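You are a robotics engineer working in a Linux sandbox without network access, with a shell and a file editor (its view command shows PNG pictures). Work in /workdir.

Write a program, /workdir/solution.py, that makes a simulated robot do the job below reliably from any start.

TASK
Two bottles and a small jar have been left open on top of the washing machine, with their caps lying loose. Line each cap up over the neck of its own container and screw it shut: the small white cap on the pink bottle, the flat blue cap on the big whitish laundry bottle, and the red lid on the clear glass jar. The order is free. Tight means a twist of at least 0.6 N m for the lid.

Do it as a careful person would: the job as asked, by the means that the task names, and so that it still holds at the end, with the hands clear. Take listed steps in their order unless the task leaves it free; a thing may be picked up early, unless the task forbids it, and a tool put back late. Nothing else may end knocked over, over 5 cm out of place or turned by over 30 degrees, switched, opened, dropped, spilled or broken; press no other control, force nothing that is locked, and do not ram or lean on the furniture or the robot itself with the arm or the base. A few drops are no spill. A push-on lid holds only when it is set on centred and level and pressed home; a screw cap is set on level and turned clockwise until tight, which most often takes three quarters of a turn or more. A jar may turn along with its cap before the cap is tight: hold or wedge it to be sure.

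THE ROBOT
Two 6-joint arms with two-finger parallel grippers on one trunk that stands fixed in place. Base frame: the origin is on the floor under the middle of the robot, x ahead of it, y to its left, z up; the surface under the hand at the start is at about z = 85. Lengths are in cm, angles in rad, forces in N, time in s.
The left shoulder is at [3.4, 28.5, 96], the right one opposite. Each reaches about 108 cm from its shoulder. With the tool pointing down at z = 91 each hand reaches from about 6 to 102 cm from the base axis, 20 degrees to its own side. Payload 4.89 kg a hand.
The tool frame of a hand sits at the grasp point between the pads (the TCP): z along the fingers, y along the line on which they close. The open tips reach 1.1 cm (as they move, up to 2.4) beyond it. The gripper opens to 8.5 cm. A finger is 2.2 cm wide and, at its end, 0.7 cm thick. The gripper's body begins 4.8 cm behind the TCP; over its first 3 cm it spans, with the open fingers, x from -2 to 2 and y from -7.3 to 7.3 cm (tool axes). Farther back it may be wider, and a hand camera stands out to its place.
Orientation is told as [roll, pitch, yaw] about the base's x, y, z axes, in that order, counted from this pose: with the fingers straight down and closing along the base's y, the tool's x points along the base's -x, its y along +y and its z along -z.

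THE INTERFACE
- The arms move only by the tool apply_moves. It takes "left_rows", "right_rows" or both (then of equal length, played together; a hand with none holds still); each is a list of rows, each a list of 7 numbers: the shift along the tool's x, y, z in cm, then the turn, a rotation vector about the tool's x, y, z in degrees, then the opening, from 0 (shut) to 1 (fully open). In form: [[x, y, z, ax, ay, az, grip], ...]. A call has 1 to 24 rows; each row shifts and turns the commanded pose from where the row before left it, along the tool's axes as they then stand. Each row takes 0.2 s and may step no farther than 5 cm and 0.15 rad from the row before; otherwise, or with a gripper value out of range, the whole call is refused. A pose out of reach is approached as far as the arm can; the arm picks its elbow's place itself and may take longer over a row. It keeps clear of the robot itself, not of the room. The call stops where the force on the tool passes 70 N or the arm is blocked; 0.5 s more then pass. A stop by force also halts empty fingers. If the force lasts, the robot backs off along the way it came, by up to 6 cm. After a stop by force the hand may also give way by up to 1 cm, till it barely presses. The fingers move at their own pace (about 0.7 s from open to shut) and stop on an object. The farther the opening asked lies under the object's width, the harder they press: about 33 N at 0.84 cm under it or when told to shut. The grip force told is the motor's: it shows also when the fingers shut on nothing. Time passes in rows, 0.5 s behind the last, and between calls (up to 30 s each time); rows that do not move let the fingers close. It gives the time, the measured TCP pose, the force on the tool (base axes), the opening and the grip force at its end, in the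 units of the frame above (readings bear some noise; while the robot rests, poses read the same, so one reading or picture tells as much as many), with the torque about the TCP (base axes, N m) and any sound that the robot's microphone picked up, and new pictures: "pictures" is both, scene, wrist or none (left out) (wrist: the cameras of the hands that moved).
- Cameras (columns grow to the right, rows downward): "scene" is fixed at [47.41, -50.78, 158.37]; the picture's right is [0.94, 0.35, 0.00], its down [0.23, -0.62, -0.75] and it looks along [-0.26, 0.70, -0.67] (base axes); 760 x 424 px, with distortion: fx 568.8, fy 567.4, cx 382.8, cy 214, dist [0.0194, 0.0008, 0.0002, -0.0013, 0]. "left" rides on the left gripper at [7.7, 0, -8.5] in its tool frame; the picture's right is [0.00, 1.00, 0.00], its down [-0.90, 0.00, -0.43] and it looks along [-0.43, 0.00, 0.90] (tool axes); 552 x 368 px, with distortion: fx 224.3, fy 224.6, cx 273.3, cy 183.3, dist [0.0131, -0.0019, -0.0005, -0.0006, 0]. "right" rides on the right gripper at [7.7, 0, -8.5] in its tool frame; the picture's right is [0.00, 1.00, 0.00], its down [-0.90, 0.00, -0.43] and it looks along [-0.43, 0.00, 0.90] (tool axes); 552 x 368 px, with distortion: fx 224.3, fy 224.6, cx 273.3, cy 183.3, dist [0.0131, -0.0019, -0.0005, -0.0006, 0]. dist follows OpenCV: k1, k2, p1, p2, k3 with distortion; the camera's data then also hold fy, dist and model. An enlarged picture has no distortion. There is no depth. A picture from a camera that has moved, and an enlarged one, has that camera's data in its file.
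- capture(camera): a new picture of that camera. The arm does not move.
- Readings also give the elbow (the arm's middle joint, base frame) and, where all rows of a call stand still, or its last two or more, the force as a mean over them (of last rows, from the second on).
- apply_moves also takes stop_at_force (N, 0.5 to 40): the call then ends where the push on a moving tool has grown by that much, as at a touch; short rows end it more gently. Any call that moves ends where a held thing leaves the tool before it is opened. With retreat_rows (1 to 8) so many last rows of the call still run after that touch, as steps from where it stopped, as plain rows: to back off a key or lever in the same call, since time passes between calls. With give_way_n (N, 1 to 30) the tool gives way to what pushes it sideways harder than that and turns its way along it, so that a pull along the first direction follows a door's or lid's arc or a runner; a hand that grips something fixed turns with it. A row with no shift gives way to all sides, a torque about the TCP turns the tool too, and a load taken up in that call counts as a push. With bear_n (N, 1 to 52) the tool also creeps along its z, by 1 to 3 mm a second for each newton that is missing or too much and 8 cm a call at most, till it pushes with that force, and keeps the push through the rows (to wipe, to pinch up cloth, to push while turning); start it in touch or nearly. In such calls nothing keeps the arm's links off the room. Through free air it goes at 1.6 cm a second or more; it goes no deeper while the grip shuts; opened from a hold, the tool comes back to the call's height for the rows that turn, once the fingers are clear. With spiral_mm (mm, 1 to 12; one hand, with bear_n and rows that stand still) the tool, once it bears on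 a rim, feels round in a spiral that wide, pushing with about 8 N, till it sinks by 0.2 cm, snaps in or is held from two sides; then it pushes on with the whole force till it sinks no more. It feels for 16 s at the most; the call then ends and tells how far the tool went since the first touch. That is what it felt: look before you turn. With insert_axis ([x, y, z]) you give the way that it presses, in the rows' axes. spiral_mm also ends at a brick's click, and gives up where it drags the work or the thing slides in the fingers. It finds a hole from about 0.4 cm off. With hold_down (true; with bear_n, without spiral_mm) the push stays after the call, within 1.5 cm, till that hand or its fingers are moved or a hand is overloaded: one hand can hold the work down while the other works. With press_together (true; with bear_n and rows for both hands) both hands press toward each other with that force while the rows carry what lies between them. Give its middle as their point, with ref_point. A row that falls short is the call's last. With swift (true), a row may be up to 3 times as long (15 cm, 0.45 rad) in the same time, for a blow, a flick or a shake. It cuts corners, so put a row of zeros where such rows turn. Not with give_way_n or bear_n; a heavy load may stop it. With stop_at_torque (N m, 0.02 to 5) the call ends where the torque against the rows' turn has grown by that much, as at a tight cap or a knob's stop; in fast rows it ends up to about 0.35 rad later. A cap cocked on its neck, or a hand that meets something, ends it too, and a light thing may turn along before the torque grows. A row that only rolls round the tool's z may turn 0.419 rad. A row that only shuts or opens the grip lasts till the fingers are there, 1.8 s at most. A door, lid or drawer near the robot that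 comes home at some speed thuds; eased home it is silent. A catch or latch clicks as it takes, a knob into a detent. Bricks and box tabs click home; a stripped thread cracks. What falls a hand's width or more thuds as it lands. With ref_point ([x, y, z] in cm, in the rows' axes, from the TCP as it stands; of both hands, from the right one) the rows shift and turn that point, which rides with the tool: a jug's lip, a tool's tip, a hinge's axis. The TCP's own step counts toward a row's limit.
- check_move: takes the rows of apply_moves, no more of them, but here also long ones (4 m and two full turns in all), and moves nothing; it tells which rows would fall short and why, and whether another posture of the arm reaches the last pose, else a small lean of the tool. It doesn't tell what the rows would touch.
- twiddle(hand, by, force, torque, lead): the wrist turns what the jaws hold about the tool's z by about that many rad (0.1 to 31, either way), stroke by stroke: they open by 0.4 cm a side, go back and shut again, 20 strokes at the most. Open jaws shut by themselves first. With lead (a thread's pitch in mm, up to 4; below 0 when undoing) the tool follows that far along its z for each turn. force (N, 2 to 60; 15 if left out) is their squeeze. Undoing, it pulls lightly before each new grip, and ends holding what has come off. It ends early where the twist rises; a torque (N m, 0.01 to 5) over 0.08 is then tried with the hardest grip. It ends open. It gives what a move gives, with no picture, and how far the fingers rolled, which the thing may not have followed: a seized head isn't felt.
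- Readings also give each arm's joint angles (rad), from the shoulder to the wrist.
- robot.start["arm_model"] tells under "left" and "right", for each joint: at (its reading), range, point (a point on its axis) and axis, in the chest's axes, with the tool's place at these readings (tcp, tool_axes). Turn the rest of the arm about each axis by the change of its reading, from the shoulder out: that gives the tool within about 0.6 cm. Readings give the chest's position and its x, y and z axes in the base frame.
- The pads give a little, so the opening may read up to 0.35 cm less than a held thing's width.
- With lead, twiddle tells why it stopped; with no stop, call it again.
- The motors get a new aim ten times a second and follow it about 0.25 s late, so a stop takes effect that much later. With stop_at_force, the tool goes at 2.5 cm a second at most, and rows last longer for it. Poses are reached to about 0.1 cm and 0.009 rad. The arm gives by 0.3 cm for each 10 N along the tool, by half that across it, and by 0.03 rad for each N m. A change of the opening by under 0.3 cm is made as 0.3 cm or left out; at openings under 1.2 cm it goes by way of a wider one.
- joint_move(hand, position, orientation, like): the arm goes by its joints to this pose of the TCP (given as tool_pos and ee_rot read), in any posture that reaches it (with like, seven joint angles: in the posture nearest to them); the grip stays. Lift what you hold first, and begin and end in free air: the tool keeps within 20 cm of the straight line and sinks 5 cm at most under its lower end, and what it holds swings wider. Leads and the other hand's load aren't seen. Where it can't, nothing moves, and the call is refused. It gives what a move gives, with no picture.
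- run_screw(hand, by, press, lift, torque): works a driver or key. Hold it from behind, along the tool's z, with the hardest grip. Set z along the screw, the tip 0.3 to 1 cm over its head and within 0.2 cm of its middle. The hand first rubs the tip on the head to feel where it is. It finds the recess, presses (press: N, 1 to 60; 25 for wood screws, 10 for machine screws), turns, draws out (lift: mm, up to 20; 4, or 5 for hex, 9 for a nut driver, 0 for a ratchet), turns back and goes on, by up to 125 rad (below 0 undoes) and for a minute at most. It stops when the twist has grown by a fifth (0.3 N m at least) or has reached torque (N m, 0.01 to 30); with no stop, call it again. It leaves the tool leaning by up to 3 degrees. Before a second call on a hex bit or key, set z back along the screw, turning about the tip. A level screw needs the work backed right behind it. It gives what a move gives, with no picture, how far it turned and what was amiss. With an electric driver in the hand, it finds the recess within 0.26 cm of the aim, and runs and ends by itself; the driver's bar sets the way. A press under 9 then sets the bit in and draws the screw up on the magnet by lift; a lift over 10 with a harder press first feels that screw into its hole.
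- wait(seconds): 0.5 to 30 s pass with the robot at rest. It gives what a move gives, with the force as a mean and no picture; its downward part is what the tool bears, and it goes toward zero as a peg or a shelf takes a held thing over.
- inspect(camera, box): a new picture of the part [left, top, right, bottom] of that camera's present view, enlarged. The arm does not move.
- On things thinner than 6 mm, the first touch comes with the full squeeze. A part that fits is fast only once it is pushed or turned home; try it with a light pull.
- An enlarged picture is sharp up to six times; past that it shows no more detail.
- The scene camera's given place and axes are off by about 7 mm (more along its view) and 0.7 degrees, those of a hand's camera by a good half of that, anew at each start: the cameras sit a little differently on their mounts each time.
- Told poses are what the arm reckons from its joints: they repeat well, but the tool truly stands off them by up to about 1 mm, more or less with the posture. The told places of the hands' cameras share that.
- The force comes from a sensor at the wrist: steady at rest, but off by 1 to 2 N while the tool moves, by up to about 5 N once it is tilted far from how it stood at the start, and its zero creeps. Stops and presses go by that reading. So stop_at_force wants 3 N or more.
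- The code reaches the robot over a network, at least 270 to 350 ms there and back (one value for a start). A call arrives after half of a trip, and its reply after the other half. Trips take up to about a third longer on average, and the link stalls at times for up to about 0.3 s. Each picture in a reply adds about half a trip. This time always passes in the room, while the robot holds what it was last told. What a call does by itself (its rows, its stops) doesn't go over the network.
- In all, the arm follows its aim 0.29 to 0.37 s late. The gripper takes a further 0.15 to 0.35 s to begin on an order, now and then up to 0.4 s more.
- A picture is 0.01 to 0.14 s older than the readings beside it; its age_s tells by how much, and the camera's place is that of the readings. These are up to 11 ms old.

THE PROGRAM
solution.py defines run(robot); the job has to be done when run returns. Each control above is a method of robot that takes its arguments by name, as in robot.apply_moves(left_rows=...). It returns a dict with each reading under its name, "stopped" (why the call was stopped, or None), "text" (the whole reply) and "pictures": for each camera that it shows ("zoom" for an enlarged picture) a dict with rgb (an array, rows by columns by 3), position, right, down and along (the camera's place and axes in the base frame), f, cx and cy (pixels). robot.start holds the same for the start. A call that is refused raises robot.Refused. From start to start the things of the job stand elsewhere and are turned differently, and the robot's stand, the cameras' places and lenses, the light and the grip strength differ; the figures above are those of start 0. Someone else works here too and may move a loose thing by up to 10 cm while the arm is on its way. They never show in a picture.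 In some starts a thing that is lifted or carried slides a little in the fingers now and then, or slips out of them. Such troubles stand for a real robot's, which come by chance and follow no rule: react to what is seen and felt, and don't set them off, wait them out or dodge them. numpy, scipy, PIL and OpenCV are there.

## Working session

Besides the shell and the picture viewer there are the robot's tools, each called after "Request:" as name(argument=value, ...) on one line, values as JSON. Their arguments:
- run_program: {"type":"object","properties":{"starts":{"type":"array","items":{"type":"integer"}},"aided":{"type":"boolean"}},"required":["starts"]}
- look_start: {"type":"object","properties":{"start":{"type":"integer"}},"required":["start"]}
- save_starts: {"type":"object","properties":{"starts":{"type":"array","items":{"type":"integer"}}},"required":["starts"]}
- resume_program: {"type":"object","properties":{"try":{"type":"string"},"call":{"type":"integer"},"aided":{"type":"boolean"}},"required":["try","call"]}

Start 0 reads:
time: 0.0
left_tool_pos: [42.41, 21.21, 128.03]
left_ee_rot: [0.0, 0.0, 0.0]
left_contact_force: [0.0, 0.0, 0.0]
left_torque: [0.0, 0.0, 0.0]
left_grip_width: 8.53
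left_gripper_force: 0.0
left_joint angles: [0.192, -0.161, 0.0, 1.358, 1.197, 1.571, 0.192]
left_elbow: [-0.8, 42.59, 138.0]
right_tool_pos: [38.36, -5.87, 127.36]
right_ee_rot: [0.0, 0.0, 0.0]
right_contact_force: [0.0, 0.0, 0.0]
right_torque: [0.0, 0.0, 0.0]
right_grip_width: 8.53
right_gripper_force: 0.0
right_joint angles: [0.56, -0.007, 0.0, 1.239, 1.23, 1.571, 0.562]
right_elbow: [5.29, -41.59, 138.5]
chest position: [-0.01, 0.0, 95.99]
chest axes: [[1.0, -0.0002, 0.0], [0.0002, 1.0, 0.0], [0.0, 0.0, 1.0]]
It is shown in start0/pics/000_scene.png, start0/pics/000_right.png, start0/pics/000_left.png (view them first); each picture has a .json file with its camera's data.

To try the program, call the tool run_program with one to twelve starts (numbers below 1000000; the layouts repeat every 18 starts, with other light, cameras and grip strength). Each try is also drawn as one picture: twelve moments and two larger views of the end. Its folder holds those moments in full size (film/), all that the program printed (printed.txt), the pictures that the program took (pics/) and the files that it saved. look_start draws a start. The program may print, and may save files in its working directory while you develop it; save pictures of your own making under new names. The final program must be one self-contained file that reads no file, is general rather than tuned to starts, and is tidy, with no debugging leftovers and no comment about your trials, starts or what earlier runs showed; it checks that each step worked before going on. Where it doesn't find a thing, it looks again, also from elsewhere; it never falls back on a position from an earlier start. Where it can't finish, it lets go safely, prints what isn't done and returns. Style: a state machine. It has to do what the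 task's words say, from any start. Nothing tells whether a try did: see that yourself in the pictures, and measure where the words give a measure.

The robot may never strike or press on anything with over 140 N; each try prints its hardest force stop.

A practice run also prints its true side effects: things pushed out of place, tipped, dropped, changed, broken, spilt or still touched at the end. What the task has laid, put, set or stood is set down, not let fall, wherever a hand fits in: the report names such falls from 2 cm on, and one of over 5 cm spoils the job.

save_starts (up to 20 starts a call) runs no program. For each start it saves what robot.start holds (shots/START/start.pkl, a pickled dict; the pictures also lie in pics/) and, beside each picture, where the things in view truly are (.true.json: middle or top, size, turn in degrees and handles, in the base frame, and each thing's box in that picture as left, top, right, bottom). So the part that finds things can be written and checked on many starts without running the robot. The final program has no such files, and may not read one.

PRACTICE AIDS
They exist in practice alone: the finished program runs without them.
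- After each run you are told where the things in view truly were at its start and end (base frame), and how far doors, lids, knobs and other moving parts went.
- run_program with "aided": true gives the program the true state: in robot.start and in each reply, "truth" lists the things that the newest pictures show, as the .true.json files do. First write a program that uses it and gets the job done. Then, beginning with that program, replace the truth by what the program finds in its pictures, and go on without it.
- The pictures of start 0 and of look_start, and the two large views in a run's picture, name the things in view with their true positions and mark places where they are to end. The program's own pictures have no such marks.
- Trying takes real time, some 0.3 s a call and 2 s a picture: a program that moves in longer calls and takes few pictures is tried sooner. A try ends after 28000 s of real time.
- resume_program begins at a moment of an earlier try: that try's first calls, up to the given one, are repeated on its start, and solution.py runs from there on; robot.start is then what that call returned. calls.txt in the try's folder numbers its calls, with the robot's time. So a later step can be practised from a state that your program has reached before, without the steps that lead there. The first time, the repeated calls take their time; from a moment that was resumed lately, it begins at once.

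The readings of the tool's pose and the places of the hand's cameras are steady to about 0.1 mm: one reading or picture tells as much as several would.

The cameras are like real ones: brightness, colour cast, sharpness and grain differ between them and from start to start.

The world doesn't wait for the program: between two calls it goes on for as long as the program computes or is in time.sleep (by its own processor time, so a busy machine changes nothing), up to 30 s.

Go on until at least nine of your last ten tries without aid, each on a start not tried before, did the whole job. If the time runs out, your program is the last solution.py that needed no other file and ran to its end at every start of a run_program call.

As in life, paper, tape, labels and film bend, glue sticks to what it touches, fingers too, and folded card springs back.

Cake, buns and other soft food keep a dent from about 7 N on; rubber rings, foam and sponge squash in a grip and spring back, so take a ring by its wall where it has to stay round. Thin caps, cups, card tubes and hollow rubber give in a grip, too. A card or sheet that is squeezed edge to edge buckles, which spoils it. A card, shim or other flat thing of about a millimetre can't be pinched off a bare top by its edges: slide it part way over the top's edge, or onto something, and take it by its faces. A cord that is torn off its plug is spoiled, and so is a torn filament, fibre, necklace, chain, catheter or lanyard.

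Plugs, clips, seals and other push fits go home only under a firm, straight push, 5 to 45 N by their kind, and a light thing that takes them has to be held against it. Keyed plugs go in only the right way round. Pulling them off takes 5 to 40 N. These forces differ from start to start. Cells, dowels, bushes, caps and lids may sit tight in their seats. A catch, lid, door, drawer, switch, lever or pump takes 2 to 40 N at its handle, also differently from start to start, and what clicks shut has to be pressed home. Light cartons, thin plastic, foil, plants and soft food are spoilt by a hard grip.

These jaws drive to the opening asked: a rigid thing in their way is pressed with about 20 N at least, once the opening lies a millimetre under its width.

```bash
cd /workdir; ls -laR . | head -60; cat start0/pics/*.json; nproc; python3 -c "import numpy, scipy, cv2, PIL; print(numpy.__version__, scipy.__version__, cv2.__version__, PIL.__version__)"
```

```text
.:
total 16
drwxr-xr-x  4 agent agent 4096 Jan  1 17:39 .
drwxr-xr-x 22 root  root  4096 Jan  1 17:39 ..
drwxr-xr-x  2 agent agent 4096 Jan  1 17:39 pics
drwxr-xr-x  3 agent agent 4096 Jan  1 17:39 start0

./pics:
total 8
drwxr-xr-x 2 agent agent 4096 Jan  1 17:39 .
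drwxr-xr-x 4 agent agent 4096 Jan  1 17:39 ..

./start0:
total 12
drwxr-xr-x 3 agent agent 4096 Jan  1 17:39 .
drwxr-xr-x 4 agent agent 4096 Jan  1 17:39 ..
drwxr-xr-x 2 agent agent 4096 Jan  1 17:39 pics

./start0/pics:
total 964
drwxr-xr-x 2 agent agent   4096 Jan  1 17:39 .
drwxr-xr-x 3 agent agent   4096 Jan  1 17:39 ..
-rw-r--r-- 1 agent agent    274 Jan  1  1970 000_left.json
-rw-r--r-- 1 agent agent 271583 Jan  1  1970 000_left.png
-rw-r--r-- 1 agent agent    273 Jan  1  1970 000_right.json
-rw-r--r-- 1 agent agent 256079 Jan  1  1970 000_right.png
-rw-r--r-- 1 agent agent    272 Jan  1  1970 000_scene.json
-rw-r--r-- 1 agent agent 431930 Jan  1  1970 000_scene.png
{"position": [34.65, 21.19, 136.43], "right": [0.0016, 1.0, 0.0002], "down": [0.9026, -0.0015, 0.4307], "along": [0.4307, -0.0005, -0.9026], "f": 224.3, "cx": 273.3, "cy": 183.3, "fy": 224.6, "dist": [0.0131, -0.0019, -0.0005, -0.0006, 0], "model": "radial", "age_s": 0.033}{"position": [30.49, -5.83, 135.87], "right": [0.0016, 1.0, 0.0004], "down": [0.9026, -0.0015, 0.4304], "along": [0.4304, -0.0003, -0.9026], "f": 224.3, "cx": 273.3, "cy": 183.3, "fy": 224.6, "dist": [0.0131, -0.0019, -0.0005, -0.0006, 0], "model": "radial", "age_s": 0.05}{"position": [47.41, -50.78, 158.37], "right": [0.936, 0.352, 0.0], "down": [0.2342, -0.6228, -0.7465], "along": [-0.2627, 0.6987, -0.6654], "f": 568.8, "cx": 382.8, "cy": 214.0, "fy": 567.4, "dist": [0.0194, 0.0008, 0.0002, -0.0013, 0], "model": "radial", "age_s": 0.037}2
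2.3.5 1.16.1 4.12.0 12.3.0
```

View /workdir/start0/pics/000_scene.png

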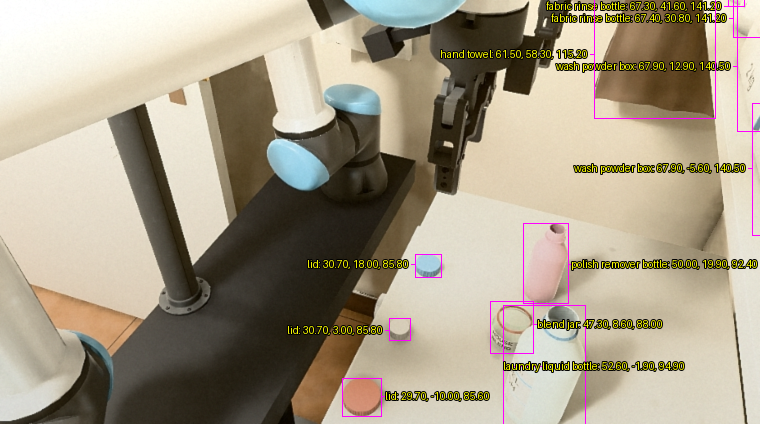

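View /workdir/start0/pics/000_right.png

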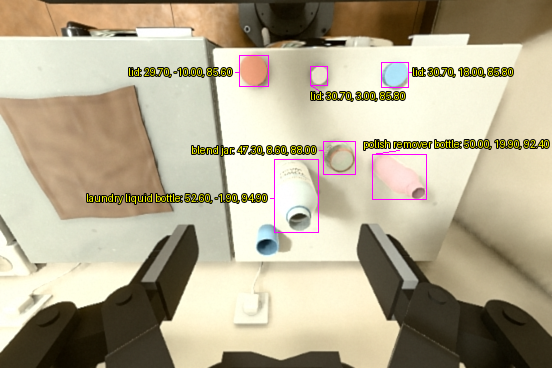

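View /workdir/start0/pics/000_left.png

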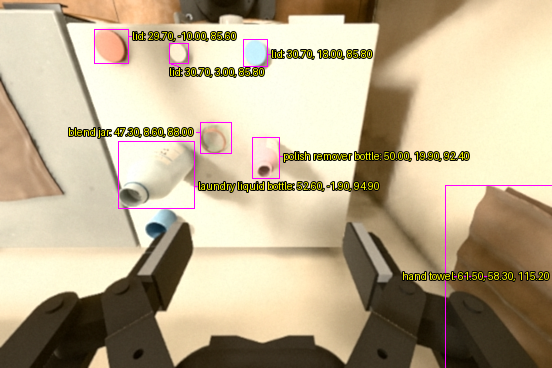

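Request:
save_starts(starts=[0,1,2,3,4,5,6,7,8,9,10,11,12,13,14,15,16,17])

```text
shots/0: start.pkl, pics/000_scene.true.json, pics/000_right.true.json, pics/000_left.true.json
shots/1: start.pkl, pics/000_scene.true.json, pics/000_right.true.json, pics/000_left.true.json
shots/2: start.pkl, pics/000_scene.true.json, pics/000_right.true.json, pics/000_left.true.json
shots/3: start.pkl, pics/000_scene.true.json, pics/000_right.true.json, pics/000_left.true.json
shots/4: start.pkl, pics/000_scene.true.json, pics/000_right.true.json, pics/000_left.true.json
shots/5: start.pkl, pics/000_scene.true.json, pics/000_right.true.json, pics/000_left.true.json
shots/6: start.pkl, pics/000_scene.true.json, pics/000_right.true.json, pics/000_left.true.json
shots/7: start.pkl, pics/000_scene.true.json, pics/000_right.true.json, pics/000_left.true.json
shots/8: start.pkl, pics/000_scene.true.json, pics/000_right.true.json, pics/000_left.true.json
shots/9: start.pkl, pics/000_scene.true.json, pics/000_right.true.json, pics/000_left.true.json
shots/10: start.pkl, pics/000_scene.true.json, pics/000_right.true.json, pics/000_left.true.json
shots/11: start.pkl, pics/000_scene.true.json, pics/000_right.true.json, pics/000_left.true.json
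shots/12: start.pkl, pics/000_scene.true.json, pics/000_right.true.json, pics/000_left.true.json
shots/13: start.pkl, pics/000_scene.true.json, pics/000_right.true.json, pics/000_left.true.json
shots/14: start.pkl, pics/000_scene.true.json, pics/000_right.true.json, pics/000_left.true.json
shots/15: start.pkl, pics/000_scene.true.json, pics/000_right.true.json, pics/000_left.true.json
shots/16: start.pkl, pics/000_scene.true.json, pics/000_right.true.json, pics/000_left.true.json
shots/17: start.pkl, pics/000_scene.true.json, pics/000_right.true.json, pics/000_left.true.json
```

```bash
cd /workdir; ls shots/0 shots/0/pics; cat shots/0/pics/000_right.true.json; echo; python3 -c "
import pickle
d=pickle.load(open('shots/0/start.pkl','rb'))
for k,v in d.items():
    if k=='pictures':
        for c,p in v.items(): print(c,{a:(b.shape if a=='rgb' else b) for a,b in p.items()})
    else: print(k,repr(v))
"
```

```text
shots/0:
pics
start.pkl

shots/0/pics:
000_left.json
000_left.png
000_left.true.json
000_right.json
000_right.png
000_right.true.json
000_scene.json
000_scene.png
000_scene.true.json
{"time_s": 0.0, "things": [{"name": "polish remover bottle", "centre": [50.0, 19.9, 92.4], "size": [5.4, 5.4, 14.8], "yaw": -157.0, "tilt": 0, "foot_top_z": [85.0, 99.8], "box": [372, 154, 426, 199]}, {"name": "laundry liquid bottle", "centre": [52.6, -1.9, 94.9], "size": [8.4, 8.4, 19.8], "yaw": -78.0, "tilt": 0, "foot_top_z": [85.0, 104.8], "box": [274, 159, 318, 232]}, {"name": "blend jar", "centre": [47.3, 8.6, 88.0], "size": [6.4, 6.4, 6.0], "yaw": -21.0, "tilt": 0, "foot_top_z": [85.0, 91.0], "box": [323, 141, 355, 174]}, {"name": "fabric rinse bottle", "centre": [67.4, 30.8, 141.2], "size": [8.0, 7.6, 22.4], "yaw": -91.0, "tilt": 0, "foot_top_z": [130.0, 152.4]}, {"name": "wash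 powder box", "centre": [67.9, 12.9, 140.5], "size": [16.0, 9.0, 21.0], "yaw": -89.0, "tilt": 0, "foot_top_z": [130.0, 151.0]}, {"name": "wash powder box", "centre": [67.9, -5.6, 140.5], "size": [16.0, 9.0, 21.0], "yaw": -89.0, "tilt": 0, "foot_top_z": [130.0, 151.0]}, {"name": "fabric rinse bottle", "centre": [67.3, 41.6, 141.2], "size": [8.0, 7.6, 22.4], "yaw": -91.0, "tilt": 0, "foot_top_z": [130.0, 152.4]}, {"name": "lid", "centre": [29.7, -10.0, 85.6], "size": [5.4, 5.4, 1.3], "yaw": -90.0, "tilt": 0, "foot_top_z": [85.0, 86.3], "box": [239, 55, 268, 86]}, {"name": "lid", "centre": [30.7, 3.0, 85.8], "size": [3.2, 3.2, 1.6], "yaw": -90.0, "tilt": 0, "foot_top_z": [85.0, 86.6], "box": [310, 66, 327, 85]}, {"name": "lid", "centre": [30.7, 18.0, 85.8], "size": [4.4, 4.4, 1.6], "yaw": -90.0, "tilt": 0, "foot_top_z": [85.0, 86.6], "box": [381, 62, 408, 87]}, {"name": "hand towel", "centre": [61.5, 58.3, 115.2], "corners": [[72.0, 56.3, 104.3], [72.3, 59.7, 123.1], [50.9, 59.3, 112.3], [50.8, 56.9, 108.0]], "top_z": 126.3, "own_corners": [[51.1, 57.0, 103.3], [72.0, 56.3, 104.3], [70.9, 60.2, 103.7], [50.6, 58.9, 104.8]], "lies_open": 0.08}]}
stopped None
text 'time: 0.0\nleft_tool_pos: [42.41, 21.21, 128.03]\nleft_ee_rot: [0.0, 0.0, 0.0]\nleft_contact_force: [0.0, 0.0, 0.0]\nleft_torque: [0.0, 0.0, 0.0]\nleft_grip_width: 8.53\nleft_gripper_force: 0.0\nleft_joint angles: [0.192, -0.161, 0.0, 1.358, 1.197, 1.571, 0.192]\nleft_elbow: [-0.8, 42.59, 138.0]\nright_tool_pos: [38.36, -5.87, 127.36]\nright_ee_rot: [0.0, 0.0, 0.0]\nright_contact_force: [0.0, 0.0, 0.0]\nright_torque: [0.0, 0.0, 0.0]\nright_grip_width: 8.53\nright_gripper_force: 0.0\nright_joint angles: [0.56, -0.007, 0.0, 1.239, 1.23, 1.571, 0.562]\nright_elbow: [5.29, -41.59, 138.5]\nchest position: [-0.01, 0.0, 95.99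]\nchest axes: [[1.0, -0.0002, 0.0], [0.0002, 1.0, 0.0], [0.0, 0.0, 1.0]]'
time 0.0
left_tool_pos [42.41, 21.21, 128.03]
left_ee_rot [0.0, 0.0, 0.0]
left_contact_force [0.0, 0.0, 0.0]
left_torque [0.0, 0.0, 0.0]
left_grip_width 8.53
left_gripper_force 0.0
left_joint angles [0.192, -0.161, 0.0, 1.358, 1.197, 1.571, 0.192]
left_elbow [-0.8, 42.59, 138.0]
right_tool_pos [38.36, -5.87, 127.36]
right_ee_rot [0.0, 0.0, 0.0]
right_contact_force [0.0, 0.0, 0.0]
right_torque [0.0, 0.0, 0.0]
right_grip_width 8.53
right_gripper_force 0.0
right_joint angles [0.56, -0.007, 0.0, 1.239, 1.23, 1.571, 0.562]
right_elbow [5.29, -41.59, 138.5]
chest position [-0.01, 0.0, 95.99]
chest axes [[1.0, -0.0002, 0.0], [0.0002, 1.0, 0.0], [0.0, 0.0, 1.0]]
scene {'position': array([ 47.41, -50.78, 158.37]), 'right': array([0.936, 0.352, 0.   ]), 'down': array([ 0.2342, -0.6228, -0.7465]), 'along': array([-0.2627,  0.6987, -0.6654]), 'f': 568.8, 'cx': 382.8, 'cy': 214.0, 'fy': 567.4, 'dist': array([ 0.0194,  0.0008,  0.0002, -0.0013,  0.    ]), 'model': 'radial', 'age_s': 0.037, 'rgb': (424, 760, 3)}
right {'position': array([ 30.49,  -5.83, 135.87]), 'right': array([1.6e-03, 1.0e+00, 4.0e-04]), 'down': array([ 0.9026, -0.0015,  0.4304]), 'along': array([ 4.304e-01, -3.000e-04, -9.026e-01]), 'f': 224.3, 'cx': 273.3, 'cy': 183.3, 'fy': 224.6, 'dist': array([ 0.0131, -0.0019, -0.0005, -0.0006,  0.    ]), 'model': 'radial', 'age_s': 0.05, 'rgb': (368, 552, 3)}
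left {'position': array([ 34.65,  21.19, 136.43]), 'right': array([1.6e-03, 1.0e+00, 2.0e-04]), 'down': array([ 0.9026, -0.0015,  0.4307]), 'along': array([ 4.307e-01, -5.000e-04, -9.026e-01]), 'f': 224.3, 'cx': 273.3, 'cy': 183.3, 'fy': 224.6, 'dist': array([ 0.0131, -0.0019, -0.0005, -0.0006,  0.    ]), 'model': 'radial', 'age_s': 0.033, 'rgb': (368, 552, 3)}
arm_model {'left': {'at': [0.19268, -0.16057, 0.0, 1.35839, 1.19817, 1.57027, 0.19199], 'range': [[-2.96706, 2.96706], [-1.65806, 1.95477], [0.0, 0.0], [0.03491, 2.86234], [-1.15192, 4.76475], [-2.96706, 2.96706], [-3.05433, 3.05433]], 'point': [[6.0, 42.0, 0.0], [3.36, 28.46, 0.0], [3.36, 28.46, 0.0], [-0.8, 42.61, 41.95], [35.03, 35.62, 56.24], [32.6, 23.16, 56.24], [42.42, 21.24, 46.24]], 'axis': [[0.0, 0.0, -1.0], [0.1914, 0.9815, 0.0], [0.0, 0.0, 0.0], [0.1914, 0.9815, 0.0], [-0.1914, -0.9815, 0.0], [0.9815, -0.1914, 0.0002], [-0.0001, 0.0006, 1.0]], 'slides': [False, False, False, False, False, False, False], 'tcp': [42.42, 21.23, 32.03], 'tool_axes': [[-1.0, 0.0006, -0.0001], [0.0006, 1.0, -0.0006], [0.0001, -0.0006, -1.0]]}, 'right': {'at': [0.56095, -0.00768, 0.0, 1.23901, 1.23098, 1.57097, 0.56165], 'range': [[-2.96706, 2.96706], [-1.65806, 1.95477], [0.0, 0.0], [0.03491, 2.86234], [-1.15192, 4.76475], [-2.96706, 2.96706], [-3.05433, 3.05433]], 'point': [[6.0, -42.0, 0.0], [-1.34, -30.32, 0.0], [-1.34, -30.32, 0.0], [5.35, -41.58, 42.5], [36.64, -21.92, 55.55], [29.89, -11.16, 55.55], [38.35, -5.85, 45.55]], 'axis': [[0.0, 0.0, 1.0], [-0.5321, 0.8467, 0.0], [0.0, 0.0, 0.0], [-0.5321, 0.8467, 0.0], [0.5321, -0.8467, 0.0], [-0.8467, -0.5321, 0.0003], [-0.0002, -0.0003, -1.0]], 'slides': [False, False, False, False, False, False, False], 'tcp': [38.35, -5.85, 31.35], 'tool_axes': [[-1.0, 0.0006, 0.0002], [0.0006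, 1.0, -0.0003], [-0.0002, -0.0003, -1.0]]}}
```

```bash
cd /workdir; cat > tools_list.py <<'E'
import json,pickle,sys
for s in map(int,sys.argv[1:]):
    d=pickle.load(open(f'shots/{s}/start.pkl','rb'))
    print('== ',s,d['left_tool_pos'],d['right_tool_pos'],d['left_ee_rot'],d['right_ee_rot'],d['chest position'],d['chest axes'][0], d['pictures']['scene']['position'])
    seen={}
    for c in ['right','left','scene']:
        for t in json.load(open(f'shots/{s}/pics/000_{c}.true.json'))['things']:
            k=(t['name'],tuple(t['centre']))
            seen.setdefault(k,(t,[]))
            if 'box' in t: seen[k][1].append(c[0])
    for k,(t,c) in seen.items():
        print('   ',t['name'],t['centre'],t.get('size'),t.get('yaw'),t.get('foot_top_z'),''.join(c))
E
python3 tools_list.py $(seq 0 17)
```

```text
==  0 [42.41, 21.21, 128.03] [38.36, -5.87, 127.36] [0.0, 0.0, 0.0] [0.0, 0.0, 0.0] [-0.01, 0.0, 95.99] [1.0, -0.0002, 0.0] [ 47.41 -50.78 158.37]
    polish remover bottle [50.0, 19.9, 92.4] [5.4, 5.4, 14.8] -157.0 [85.0, 99.8] rls
    laundry liquid bottle [52.6, -1.9, 94.9] [8.4, 8.4, 19.8] -78.0 [85.0, 104.8] rls
    blend jar [47.3, 8.6, 88.0] [6.4, 6.4, 6.0] -21.0 [85.0, 91.0] rls
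    fabric rinse bottle [67.4, 30.8, 141.2] [8.0, 7.6, 22.4] -91.0 [130.0, 152.4] s
    wash powder box [67.9, 12.9, 140.5] [16.0, 9.0, 21.0] -89.0 [130.0, 151.0] s
    wash powder box [67.9, -5.6, 140.5] [16.0, 9.0, 21.0] -89.0 [130.0, 151.0] s
    fabric rinse bottle [67.3, 41.6, 141.2] [8.0, 7.6, 22.4] -91.0 [130.0, 152.4] s
    lid [29.7, -10.0, 85.6] [5.4, 5.4, 1.3] -90.0 [85.0, 86.3] rls
    lid [30.7, 3.0, 85.8] [3.2, 3.2, 1.6] -90.0 [85.0, 86.6] rls
    lid [30.7, 18.0, 85.8] [4.4, 4.4, 1.6] -90.0 [85.0, 86.6] rls
    hand towel [61.5, 58.3, 115.2] None None None ls
==  1 [54.02, 34.06, 121.21] [38.26, -6.53, 127.69] [0.0, 0.0, 0.003] [0.0, 0.0, 0.0] [-0.02, -0.01, 96.01] [1.0, -0.0002, 0.0] [ 46.95 -54.04 153.1 ]
    polish remover bottle [64.0, 22.5, 92.4] [5.4, 5.4, 14.8] 71.0 [85.0, 99.8] rls
    laundry liquid bottle [49.1, -5.4, 94.9] [8.4, 8.4, 19.8] 18.0 [85.0, 104.8] rls
    blend jar [63.2, 9.5, 88.0] [6.4, 6.4, 6.0] 126.0 [85.0, 91.0] rls
    hand towel [61.5, 58.3, 115.2] None None None ls
    wash powder box [67.9, 12.9, 140.5] [16.0, 9.0, 21.0] -89.0 [130.0, 151.0] s
    wash powder box [67.9, -5.6, 140.5] [16.0, 9.0, 21.0] -89.0 [130.0, 151.0] s
    stain soak bottle [66.7, -22.8, 139.7] [7.2, 6.8, 19.4] -82.0 [130.0, 149.4] s
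    lid [38.0, 20.9, 85.8] [4.4, 4.4, 1.6] -90.0 [85.0, 86.6] rls
    lid [37.0, -7.1, 85.6] [5.4, 5.4, 1.3] -90.0 [85.0, 86.3] rls
    lid [38.0, 5.9, 85.8] [3.2, 3.2, 1.6] -90.0 [85.0, 86.6] rls
==  2 [49.61, 26.08, 122.36] [46.33, -10.18, 120.75] [0.0, 0.0, -0.002] [0.0, 0.0, 0.0] [-0.0, -0.0, 96.0] [1.0, -0.0002, 0.0] [ 35.2  -85.29 166.16]
    polish remover bottle [61.5, 22.8, 92.4] [5.4, 5.4, 14.8] -166.0 [85.0, 99.8] rls
    laundry liquid bottle [55.5, 0.1, 94.9] [8.4, 8.4, 19.8] 180.0 [85.0, 104.8] rls
    blend jar [61.9, 10.0, 88.0] [6.4, 6.4, 6.0] -165.0 [85.0, 91.0] rls
    fabric rinse bottle [67.4, 30.8, 141.2] [8.0, 7.6, 22.4] -91.0 [130.0, 152.4] s
    wash powder box [67.9, 12.9, 140.5] [16.0, 9.0, 21.0] -89.0 [130.0, 151.0] s
    fabric rinse bottle [67.3, 41.6, 141.2] [8.0, 7.6, 22.4] -91.0 [130.0, 152.4] s
    stain soak bottle [66.7, -22.8, 139.7] [7.2, 6.8, 19.4] -82.0 [130.0, 149.4] s
    wash powder box [67.9, -5.6, 140.5] [16.0, 9.0, 21.0] -89.0 [130.0, 151.0] s
    lid [47.3, -10.0, 85.6] [5.4, 5.4, 1.3] -90.0 [85.0, 86.3] rls
    hand towel [61.5, 58.3, 115.2] None None None ls
    stain soak bottle [66.9, -32.8, 139.7] [7.2, 6.8, 19.4] -85.0 [130.0, 149.4] s
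    fabric rinse bottle [67.5, 52.5, 141.2] [8.0, 7.6, 22.4] -92.0 [130.0, 152.4] s
    lid [48.3, 18.0, 85.8] [4.4, 4.4, 1.6] -90.0 [85.0, 86.6] rls
    lid [48.3, 3.0, 85.8] [3.2, 3.2, 1.6] -90.0 [85.0, 86.6] rls
    dosing cup [70.0, -8.0, 88.0] [6.0, 5.7, 6.0] -90.0 [85.0, 91.0] rls
    stain soak bottle [66.5, -43.6, 139.7] [7.2, 6.8, 19.4] -79.0 [130.0, 149.4] s
==  3 [50.61, 35.58, 119.93] [45.44, -13.79, 121.14] [0.0, 0.0, 0.0] [0.0, -0.002, 0.0] [0.01, -0.01, 95.99] [1.0, 0.0, 0.0] [ 44.25 -54.61 156.02]
    polish remover bottle [50.1, 18.6, 92.4] [5.4, 5.4, 14.8] -158.0 [85.0, 99.8] rls
    laundry liquid bottle [60.7, 4.7, 94.9] [8.4, 8.4, 19.8] 177.0 [85.0, 104.8] rls
    blend jar [59.1, 16.8, 88.0] [6.4, 6.4, 6.0] -70.0 [85.0, 91.0] rls
    hand towel [61.5, 53.3, 115.2] None None None ls
    wash powder box [67.9, -10.6, 140.5] [16.0, 9.0, 21.0] -89.0 [130.0, 151.0] s
    stain soak bottle [66.7, -27.8, 139.7] [7.2, 6.8, 19.4] -82.0 [130.0, 149.4] s
    lid [37.0, -11.2, 85.6] [5.4, 5.4, 1.3] -90.0 [85.0, 86.3] rs
    wash powder box [67.9, 7.9, 140.5] [16.0, 9.0, 21.0] -89.0 [130.0, 151.0] s
    lid [38.0, 1.8, 85.8] [3.2, 3.2, 1.6] -90.0 [85.0, 86.6] rls
    lid [38.0, 16.8, 85.8] [4.4, 4.4, 1.6] -90.0 [85.0, 86.6] rls
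    dosing cup [70.0, -13.0, 88.0] [6.0, 5.7, 6.0] -90.0 [85.0, 91.0] rls
    washing machine plug [83.8, -17.0, 97.0] [3.6, 4.0, 4.3] -90.0 [95.0, 99.0] rls
==  4 [52.05, 34.25, 122.79] [37.47, -10.03, 124.4] [0.0, -0.002, 0.0] [0.0, 0.0, 0.0] [0.0, 0.0, 96.01] [1.0, 0.0, 0.0] [ 22.23 -55.2  149.15]
    polish remover bottle [46.4, 22.4, 92.4] [5.4, 5.4, 14.8] 28.0 [85.0, 99.8] rls
    laundry liquid bottle [60.3, -1.9, 94.9] [8.4, 8.4, 19.8] 68.0 [85.0, 104.8] rls
    blend jar [59.9, 13.9, 88.0] [6.4, 6.4, 6.0] -147.0 [85.0, 91.0] rls
    hand towel [61.5, 53.3, 115.2] None None None ls
    wash powder box [67.9, -10.6, 140.5] [16.0, 9.0, 21.0] -89.0 [130.0, 151.0] s
    stain soak bottle [66.7, -27.8, 139.7] [7.2, 6.8, 19.4] -82.0 [130.0, 149.4] s
    lid [46.3, -15.0, 85.6] [5.4, 5.4, 1.3] -90.0 [85.0, 86.3] rls
    lid [47.3, -2.0, 85.8] [3.2, 3.2, 1.6] -90.0 [85.0, 86.6] rls
    lid [47.3, 13.0, 85.8] [4.4, 4.4, 1.6] -90.0 [85.0, 86.6] rls
==  5 [40.13, 25.28, 128.0] [38.01, -8.0, 125.33] [0.0, 0.0, 0.0] [0.0, 0.0, 0.0] [-0.01, 0.0, 95.99] [1.0, 0.0, 0.0] [ 41.34 -71.02 186.55]
    polish remover bottle [63.1, 27.5, 92.4] [5.4, 5.4, 14.8] -71.0 [85.0, 99.8] rls
    laundry liquid bottle [58.8, -5.0, 94.9] [8.4, 8.4, 19.8] 111.0 [85.0, 104.8] rls
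    blend jar [53.5, 8.1, 88.0] [6.4, 6.4, 6.0] 92.0 [85.0, 91.0] rls
    fabric rinse bottle [67.4, 30.8, 141.2] [8.0, 7.6, 22.4] -91.0 [130.0, 152.4] s
    wash powder box [67.9, 12.9, 140.5] [16.0, 9.0, 21.0] -89.0 [130.0, 151.0] s
    wash powder box [67.9, -5.6, 140.5] [16.0, 9.0, 21.0] -89.0 [130.0, 151.0] s
    stain soak bottle [66.7, -22.8, 139.7] [7.2, 6.8, 19.4] -82.0 [130.0, 149.4] s
    lid [44.1, -10.0, 85.6] [5.4, 5.4, 1.3] -90.0 [85.0, 86.3] rls
    stain soak bottle [66.9, -32.8, 139.7] [7.2, 6.8, 19.4] -85.0 [130.0, 149.4] s
    lid [45.1, 3.0, 85.8] [3.2, 3.2, 1.6] -90.0 [85.0, 86.6] rls
    hand towel [61.5, 58.3, 115.2] None None None ls
    lid [45.1, 18.0, 85.8] [4.4, 4.4, 1.6] -90.0 [85.0, 86.6] rls
==  6 [41.23, 23.43, 128.57] [38.08, -7.59, 122.01] [0.0, 0.0, 0.0] [0.0, 0.0, 0.0] [0.01, -0.01, 95.99] [1.0, -0.0002, 0.0] [ 59.69  49.29 172.17]
    polish remover bottle [49.9, 26.8, 92.4] [5.4, 5.4, 14.8] 146.0 [85.0, 99.8] rls
    laundry liquid bottle [59.4, -0.2, 94.9] [8.4, 8.4, 19.8] 78.0 [85.0, 104.8] rls
    blend jar [52.2, 11.3, 88.0] [6.4, 6.4, 6.0] 43.0 [85.0, 91.0] rls
    fabric rinse bottle [67.4, 30.8, 141.2] [8.0, 7.6, 22.4] -91.0 [130.0, 152.4] s
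    wash powder box [67.9, 12.9, 140.5] [16.0, 9.0, 21.0] -89.0 [130.0, 151.0] s
    wash powder box [67.9, -5.6, 140.5] [16.0, 9.0, 21.0] -89.0 [130.0, 151.0] s
    lid [38.0, -1.8, 85.8] [3.2, 3.2, 1.6] -90.0 [85.0, 86.6] rls
    lid [37.0, -14.8, 85.6] [5.4, 5.4, 1.3] -90.0 [85.0, 86.3] rls
    lid [38.0, 13.2, 85.8] [4.4, 4.4, 1.6] -90.0 [85.0, 86.6] rls
    hand towel [61.5, 58.3, 115.2] None None None l
==  7 [47.03, 30.51, 125.14] [38.13, -7.08, 128.25] [0.0, 0.0, 0.0] [0.0, 0.0, 0.0] [0.0, -0.02, 96.0] [1.0, -0.0002, 0.0] [ 34.29 -92.67 166.17]
    polish remover bottle [47.2, 21.7, 92.4] [5.4, 5.4, 14.8] -100.0 [85.0, 99.8] rls
    laundry liquid bottle [53.1, -1.7, 94.9] [8.4, 8.4, 19.8] -73.0 [85.0, 104.8] rls
    blend jar [63.7, 18.6, 88.0] [6.4, 6.4, 6.0] -84.0 [85.0, 91.0] rls
    fabric rinse bottle [67.4, 25.8, 141.2] [8.0, 7.6, 22.4] -91.0 [130.0, 152.4] s
    fabric rinse bottle [67.3, 36.6, 141.2] [8.0, 7.6, 22.4] -91.0 [130.0, 152.4] s
    hand towel [61.5, 53.3, 115.2] None None None ls
    fabric rinse bottle [67.5, 47.5, 141.2] [8.0, 7.6, 22.4] -92.0 [130.0, 152.4] s
    wash powder box [67.9, -10.6, 140.5] [16.0, 9.0, 21.0] -89.0 [130.0, 151.0] s
    wash powder box [67.9, 7.9, 140.5] [16.0, 9.0, 21.0] -89.0 [130.0, 151.0] s
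    stain soak bottle [66.7, -27.8, 139.7] [7.2, 6.8, 19.4] -82.0 [130.0, 149.4] s
    lid [38.0, 16.3, 85.8] [4.4, 4.4, 1.6] -90.0 [85.0, 86.6] rls
    lid [37.0, -11.7, 85.6] [5.4, 5.4, 1.3] -90.0 [85.0, 86.3] rls
    lid [38.0, 1.3, 85.8] [3.2, 3.2, 1.6] -90.0 [85.0, 86.6] rls
    stain soak bottle [66.9, -37.8, 139.7] [7.2, 6.8, 19.4] -85.0 [130.0, 149.4] s
==  8 [51.88, 21.28, 120.18] [51.17, -22.91, 122.18] [0.0, 0.0, 0.0] [0.0, 0.0, 0.0] [0.0, 0.0, 96.01] [1.0, -0.0002, 0.0] [  5.97 -39.66 158.81]
    polish remover bottle [63.3, 7.7, 92.4] [5.4, 5.4, 14.8] -76.0 [85.0, 99.8] rls
    laundry liquid bottle [53.6, -5.5, 94.9] [8.4, 8.4, 19.8] 33.0 [85.0, 104.8] rls
    blend jar [65.0, -1.1, 88.0] [6.4, 6.4, 6.0] 75.0 [85.0, 91.0] rls
    stain soak bottle [66.7, -27.8, 139.7] [7.2, 6.8, 19.4] -82.0 [130.0, 149.4] s
    wash powder box [67.9, -10.6, 140.5] [16.0, 9.0, 21.0] -89.0 [130.0, 151.0] s
    wash powder box [67.9, 7.9, 140.5] [16.0, 9.0, 21.0] -89.0 [130.0, 151.0] s
    hand towel [61.5, 53.3, 115.2] None None None ls
    lid [42.6, 13.0, 85.8] [4.4, 4.4, 1.6] -90.0 [85.0, 86.6] rls
    lid [41.6, -15.0, 85.6] [5.4, 5.4, 1.3] -90.0 [85.0, 86.3] rls
    dosing cup [70.0, -13.0, 88.0] [6.0, 5.7, 6.0] -90.0 [85.0, 91.0] rls
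    washing machine plug [83.8, -17.0, 97.0] [3.6, 4.0, 4.3] -90.0 [95.0, 99.0] rls
    lid [42.6, -2.0, 85.8] [3.2, 3.2, 1.6] -90.0 [85.0, 86.6] rls
==  9 [44.53, 34.03, 124.43] [46.71, -7.9, 118.05] [0.0, 0.0, 0.0] [0.0, 0.0, 0.002] [0.01, -0.0, 96.0] [1.0, -0.0002, 0.0] [ 11.43 -34.13 170.62]
    polish remover bottle [46.0, 28.7, 92.4] [5.4, 5.4, 14.8] 45.0 [85.0, 99.8] rls
    laundry liquid bottle [47.1, -2.8, 94.9] [8.4, 8.4, 19.8] -78.0 [85.0, 104.8] rls
    blend jar [49.8, 10.4, 88.0] [6.4, 6.4, 6.0] -92.0 [85.0, 91.0] rls
    fabric rinse bottle [67.4, 30.8, 141.2] [8.0, 7.6, 22.4] -91.0 [130.0, 152.4] s
    wash powder box [67.9, -5.6, 140.5] [16.0, 9.0, 21.0] -89.0 [130.0, 151.0] s
    hand towel [61.5, 58.3, 115.2] None None None ls
    stain soak bottle [66.7, -22.8, 139.7] [7.2, 6.8, 19.4] -82.0 [130.0, 149.4] s
    lid [38.0, -3.1, 85.8] [3.2, 3.2, 1.6] -90.0 [85.0, 86.6] rls
    lid [37.0, -16.1, 85.6] [5.4, 5.4, 1.3] -90.0 [85.0, 86.3] rls
    wash powder box [67.9, 12.9, 140.5] [16.0, 9.0, 21.0] -89.0 [130.0, 151.0] s
    stain soak bottle [66.9, -32.8, 139.7] [7.2, 6.8, 19.4] -85.0 [130.0, 149.4] s
    dosing cup [70.0, -8.0, 88.0] [6.0, 5.7, 6.0] -90.0 [85.0, 91.0] rls
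    lid [38.0, 11.9, 85.8] [4.4, 4.4, 1.6] -90.0 [85.0, 86.6] rls
    washing machine plug [83.8, -12.0, 97.0] [3.6, 4.0, 4.3] -90.0 [95.0, 99.0] rl
==  10 [48.81, 27.55, 120.06] [52.18, -20.67, 118.0] [0.0, 0.0, 0.0] [0.0, -0.002, -0.002] [0.0, -0.01, 96.02] [1.0, -0.0002, 0.0] [  7.13 -37.59 162.58]
    polish remover bottle [64.8, 20.1, 92.4] [5.4, 5.4, 14.8] -20.0 [85.0, 99.8] rls
    laundry liquid bottle [59.2, -10.9, 94.9] [8.4, 8.4, 19.8] 30.0 [85.0, 104.8] rls
    blend jar [61.5, 11.1, 88.0] [6.4, 6.4, 6.0] -172.0 [85.0, 91.0] rls
    stain soak bottle [66.7, -22.8, 139.7] [7.2, 6.8, 19.4] -82.0 [130.0, 149.4] s
    stain soak bottle [66.9, -32.8, 139.7] [7.2, 6.8, 19.4] -85.0 [130.0, 149.4] s
    wash powder box [67.9, -5.6, 140.5] [16.0, 9.0, 21.0] -89.0 [130.0, 151.0] s
    wash powder box [67.9, 12.9, 140.5] [16.0, 9.0, 21.0] -89.0 [130.0, 151.0] s
    hand towel [61.5, 58.3, 115.2] None None None ls
    lid [40.8, -10.0, 85.6] [5.4, 5.4, 1.3] -90.0 [85.0, 86.3] rls
    lid [41.8, 18.0, 85.8] [4.4, 4.4, 1.6] -90.0 [85.0, 86.6] rls
    dosing cup [70.0, -8.0, 88.0] [6.0, 5.7, 6.0] -90.0 [85.0, 91.0] rls
    washing machine plug [83.8, -12.0, 97.0] [3.6, 4.0, 4.3] -90.0 [95.0, 99.0] rls
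    lid [41.8, 3.0, 85.8] [3.2, 3.2, 1.6] -90.0 [85.0, 86.6] rls
    used towel [49.1, -49.1, 85.3] None None None r
    washing machine cord [82.7, -10.9, 86.7] None None None rls
==  11 [49.19, 26.83, 118.98] [45.03, -14.79, 123.63] [0.0, 0.0, 0.0] [0.0, 0.0, 0.0] [0.01, -0.0, 96.01] [1.0, -0.0002, 0.0] [  6.78 -33.06 166.24]
    polish remover bottle [45.6, 18.8, 92.4] [5.4, 5.4, 14.8] -72.0 [85.0, 99.8] rls
    laundry liquid bottle [49.5, -13.5, 94.9] [8.4, 8.4, 19.8] 124.0 [85.0, 104.8] rls
    blend jar [60.6, 2.7, 88.0] [6.4, 6.4, 6.0] 15.0 [85.0, 91.0] rls
    stain soak bottle [66.7, -22.8, 139.7] [7.2, 6.8, 19.4] -82.0 [130.0, 149.4] s
    hand towel [61.5, 58.3, 115.2] None None None ls
    lid [38.0, 13.6, 85.8] [4.4, 4.4, 1.6] -90.0 [85.0, 86.6] rls
    lid [37.0, -14.4, 85.6] [5.4, 5.4, 1.3] -90.0 [85.0, 86.3] rls
    lid [38.0, -1.4, 85.8] [3.2, 3.2, 1.6] -90.0 [85.0, 86.6] rls
    dosing cup [70.0, -8.0, 88.0] [6.0, 5.7, 6.0] -90.0 [85.0, 91.0] rls
    washing machine soap drawer [33.7, 30.5, 77.0] None None None rs
==  12 [44.99, 47.18, 121.22] [38.8, -2.14, 127.22] [0.0, 0.0, 0.0] [0.0, 0.0, 0.002] [0.01, 0.01, 96.0] [1.0, -0.0002, 0.0] [ 59.62 -29.59 172.44]
    polish remover bottle [47.0, 31.7, 92.4] [5.4, 5.4, 14.8] 117.0 [85.0, 99.8] rls
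    laundry liquid bottle [53.1, 4.0, 94.9] [8.4, 8.4, 19.8] 179.0 [85.0, 104.8] rls
    blend jar [57.1, 19.7, 88.0] [6.4, 6.4, 6.0] -94.0 [85.0, 91.0] rls
    hand towel [66.5, 63.3, 115.2] None None None ls
    fabric rinse bottle [72.3, 46.6, 141.2] [8.0, 7.6, 22.4] -91.0 [130.0, 152.4] s
    fabric rinse bottle [72.4, 35.8, 141.2] [8.0, 7.6, 22.4] -91.0 [130.0, 152.4] s
    wash powder box [72.9, -0.6, 140.5] [16.0, 9.0, 21.0] -89.0 [130.0, 151.0] s
    stain soak bottle [71.7, -17.8, 139.7] [7.2, 6.8, 19.4] -82.0 [130.0, 149.4] s
    hand towel [8.5, 63.3, 115.2] None None None s
    lid [33.9, -5.0, 85.6] [5.4, 5.4, 1.3] -90.0 [85.0, 86.3] rs
    wash powder box [72.9, 17.9, 140.5] [16.0, 9.0, 21.0] -89.0 [130.0, 151.0] s
    lid [34.9, 8.0, 85.8] [3.2, 3.2, 1.6] -90.0 [85.0, 86.6] rls
    lid [34.9, 23.0, 85.8] [4.4, 4.4, 1.6] -90.0 [85.0, 86.6] rls
==  13 [52.56, 19.51, 120.15] [36.23, -13.72, 127.05] [0.0, 0.0, 0.0] [0.003, 0.0, 0.0] [-0.0, 0.01, 96.0] [1.0, 0.0, 0.0] [ 38.56 -93.97 165.94]
    polish remover bottle [47.6, 15.9, 92.4] [5.4, 5.4, 14.8] -170.0 [85.0, 99.8] rls
    laundry liquid bottle [52.9, -13.1, 94.9] [8.4, 8.4, 19.8] 96.0 [85.0, 104.8] rls
    blend jar [62.1, 7.4, 88.0] [6.4, 6.4, 6.0] 53.0 [85.0, 91.0] rls
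    wash powder box [67.9, 12.9, 140.5] [16.0, 9.0, 21.0] -89.0 [130.0, 151.0] s
    fabric rinse bottle [67.4, 30.8, 141.2] [8.0, 7.6, 22.4] -91.0 [130.0, 152.4] s
    fabric rinse bottle [67.3, 41.6, 141.2] [8.0, 7.6, 22.4] -91.0 [130.0, 152.4] s
    stain soak bottle [66.7, -22.8, 139.7] [7.2, 6.8, 19.4] -82.0 [130.0, 149.4] s
    wash powder box [67.9, -5.6, 140.5] [16.0, 9.0, 21.0] -89.0 [130.0, 151.0] s
    lid [38.0, 13.2, 85.8] [4.4, 4.4, 1.6] -90.0 [85.0, 86.6] rls
    stain soak bottle [66.9, -32.8, 139.7] [7.2, 6.8, 19.4] -85.0 [130.0, 149.4] s
    hand towel [61.5, 58.3, 115.2] None None None ls
    fabric rinse bottle [67.4, 52.5, 141.2] [8.0, 7.6, 22.4] -92.0 [130.0, 152.4] s
    lid [37.0, -14.8, 85.6] [5.4, 5.4, 1.3] -90.0 [85.0, 86.3] rls
    lid [38.0, -1.8, 85.8] [3.2, 3.2, 1.6] -90.0 [85.0, 86.6] rls
    stain soak bottle [66.5, -43.6, 139.7] [7.2, 6.8, 19.4] -79.0 [130.0, 149.4] s
==  14 [48.28, 36.09, 118.9] [38.35, -6.27, 124.12] [0.0, 0.001, -0.002] [0.0, -0.002, 0.0] [0.01, 0.01, 95.99] [1.0, -0.0002, 0.0] [ 46.04 -42.9  159.18]
    polish remover bottle [54.4, 31.5, 92.4] [5.4, 5.4, 14.8] 40.0 [85.0, 99.8] rls
    laundry liquid bottle [59.5, -3.5, 94.9] [8.4, 8.4, 19.8] 148.0 [85.0, 104.8] rls
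    blend jar [55.7, 20.8, 88.0] [6.4, 6.4, 6.0] -33.0 [85.0, 91.0] rls
    fabric rinse bottle [67.4, 35.8, 141.2] [8.0, 7.6, 22.4] -91.0 [130.0, 152.4] s
    hand towel [61.5, 63.3, 115.2] None None None ls
    stain soak bottle [66.7, -17.8, 139.7] [7.2, 6.8, 19.4] -82.0 [130.0, 149.4] s
    wash powder box [67.9, -0.6, 140.5] [16.0, 9.0, 21.0] -89.0 [130.0, 151.0] s
    wash powder box [67.9, 17.9, 140.5] [16.0, 9.0, 21.0] -89.0 [130.0, 151.0] s
    lid [47.8, 23.0, 85.8] [4.4, 4.4, 1.6] -90.0 [85.0, 86.6] rls
    stain soak bottle [66.9, -27.8, 139.7] [7.2, 6.8, 19.4] -85.0 [130.0, 149.4] s
    lid [46.8, -5.0, 85.6] [5.4, 5.4, 1.3] -90.0 [85.0, 86.3] rls
    lid [47.8, 8.0, 85.8] [3.2, 3.2, 1.6] -90.0 [85.0, 86.6] rls
    washing machine soap drawer [33.7, 35.5, 77.0] None None None rs
==  15 [46.15, 31.73, 118.32] [37.59, -9.6, 122.8] [0.0, 0.0, -0.002] [0.002, 0.0, 0.0] [-0.01, -0.01, 95.99] [1.0, -0.0002, 0.0] [ 49.52 -47.84 156.48]
    polish remover bottle [42.9, 29.7, 92.4] [5.4, 5.4, 14.8] 135.0 [85.0, 99.8] rls
    laundry liquid bottle [52.1, -8.7, 94.9] [8.4, 8.4, 19.8] 24.0 [85.0, 104.8] rls
    blend jar [46.6, 7.6, 88.0] [6.4, 6.4, 6.0] -11.0 [85.0, 91.0] rls
    fabric rinse bottle [67.4, 35.8, 141.2] [8.0, 7.6, 22.4] -91.0 [130.0, 152.4] s
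    stain soak bottle [66.7, -17.8, 139.7] [7.2, 6.8, 19.4] -82.0 [130.0, 149.4] s
    wash powder box [67.9, 17.9, 140.5] [16.0, 9.0, 21.0] -89.0 [130.0, 151.0] s
    hand towel [61.5, 63.3, 115.2] None None None ls
    lid [38.0, 17.9, 85.8] [4.4, 4.4, 1.6] -90.0 [85.0, 86.6] rls
    wash powder box [67.9, -0.6, 140.5] [16.0, 9.0, 21.0] -89.0 [130.0, 151.0] s
    lid [37.0, -10.1, 85.6] [5.4, 5.4, 1.3] -90.0 [85.0, 86.3] rls
    stain soak bottle [66.9, -27.8, 139.7] [7.2, 6.8, 19.4] -85.0 [130.0, 149.4] s
    lid [38.0, 2.9, 85.8] [3.2, 3.2, 1.6] -90.0 [85.0, 86.6] rls
    washing machine soap drawer [33.7, 35.5, 77.0] None None None r
==  16 [40.86, 24.19, 128.77] [36.4, -13.48, 125.77] [0.002, -0.002, -0.002] [0.0, 0.0, 0.0] [-0.0, -0.0, 95.99] [1.0, 0.0, 0.0] [ 32.91 -91.02 164.09]
    polish remover bottle [63.3, 22.5, 92.4] [5.4, 5.4, 14.8] -56.0 [85.0, 99.8] rls
    laundry liquid bottle [56.4, -11.7, 94.9] [8.4, 8.4, 19.8] 58.0 [85.0, 104.8] rls
    blend jar [61.7, 10.5, 88.0] [6.4, 6.4, 6.0] -156.0 [85.0, 91.0] rls
    fabric rinse bottle [67.4, 30.8, 141.2] [8.0, 7.6, 22.4] -91.0 [130.0, 152.4] s
    wash powder box [67.9, 12.9, 140.5] [16.0, 9.0, 21.0] -89.0 [130.0, 151.0] s
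    fabric rinse bottle [67.3, 41.6, 141.2] [8.0, 7.6, 22.4] -91.0 [130.0, 152.4] s
    stain soak bottle [66.7, -22.8, 139.7] [7.2, 6.8, 19.4] -82.0 [130.0, 149.4] s
    wash powder box [67.9, -5.6, 140.5] [16.0, 9.0, 21.0] -89.0 [130.0, 151.0] s
    stain soak bottle [66.9, -32.8, 139.7] [7.2, 6.8, 19.4] -85.0 [130.0, 149.4] s
    fabric rinse bottle [67.4, 52.5, 141.2] [8.0, 7.6, 22.4] -92.0 [130.0, 152.4] s
    lid [44.0, -10.0, 85.6] [5.4, 5.4, 1.3] -90.0 [85.0, 86.3] rls
    hand towel [61.5, 58.3, 115.2] None None None ls
    lid [45.0, 18.0, 85.8] [4.4, 4.4, 1.6] -90.0 [85.0, 86.6] rls
    lid [45.0, 3.0, 85.8] [3.2, 3.2, 1.6] -90.0 [85.0, 86.6] rls
    stain soak bottle [66.5, -43.6, 139.7] [7.2, 6.8, 19.4] -79.0 [130.0, 149.4] s
==  17 [51.41, 22.4, 119.24] [45.48, -13.24, 121.69] [0.0, 0.002, 0.0] [0.0, 0.0, -0.001] [0.0, -0.02, 96.0] [1.0, -0.0002, 0.0] [ 11.23 -59.04 145.82]
    polish remover bottle [63.2, 20.8, 92.4] [5.4, 5.4, 14.8] -139.0 [85.0, 99.8] rls
    laundry liquid bottle [47.9, -6.7, 94.9] [8.4, 8.4, 19.8] 142.0 [85.0, 104.8] rls
    blend jar [43.1, 4.3, 88.0] [6.4, 6.4, 6.0] 83.0 [85.0, 91.0] rls
    stain soak bottle [66.7, -22.8, 139.7] [7.2, 6.8, 19.4] -82.0 [130.0, 149.4] s
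    lid [37.0, -15.5, 85.6] [5.4, 5.4, 1.3] -90.0 [85.0, 86.3] rls
    lid [38.0, 12.5, 85.8] [4.4, 4.4, 1.6] -90.0 [85.0, 86.6] rls
    hand towel [61.5, 58.3, 115.2] None None None ls
    lid [38.0, -2.5, 85.8] [3.2, 3.2, 1.6] -90.0 [85.0, 86.6] rls
    dosing cup [70.0, -8.0, 88.0] [6.0, 5.7, 6.0] -90.0 [85.0, 91.0] rls
    washing machine plug [83.8, -12.0, 97.0] [3.6, 4.0, 4.3] -90.0 [95.0, 99.0] rls
```

```bash
cd /workdir; mkdir -p v; python3 -c "
import cv2,numpy as np
for cam in ['right','left','scene']:
  for k in range(2):
    ims=[cv2.imread(f'shots/{s}/pics/000_{cam}.png') for s in range(9*k,9*k+9)]
    ims=[cv2.resize(i,(552,368)) if cam!='scene' else cv2.resize(i,(600,335)) for i in ims]
    cv2.imwrite(f'v/m_{cam}{k}.png',np.vstack([np.hstack(ims[3*r:3*r+3]) for r in range(3)]))
"
```

```text
(no output)
```

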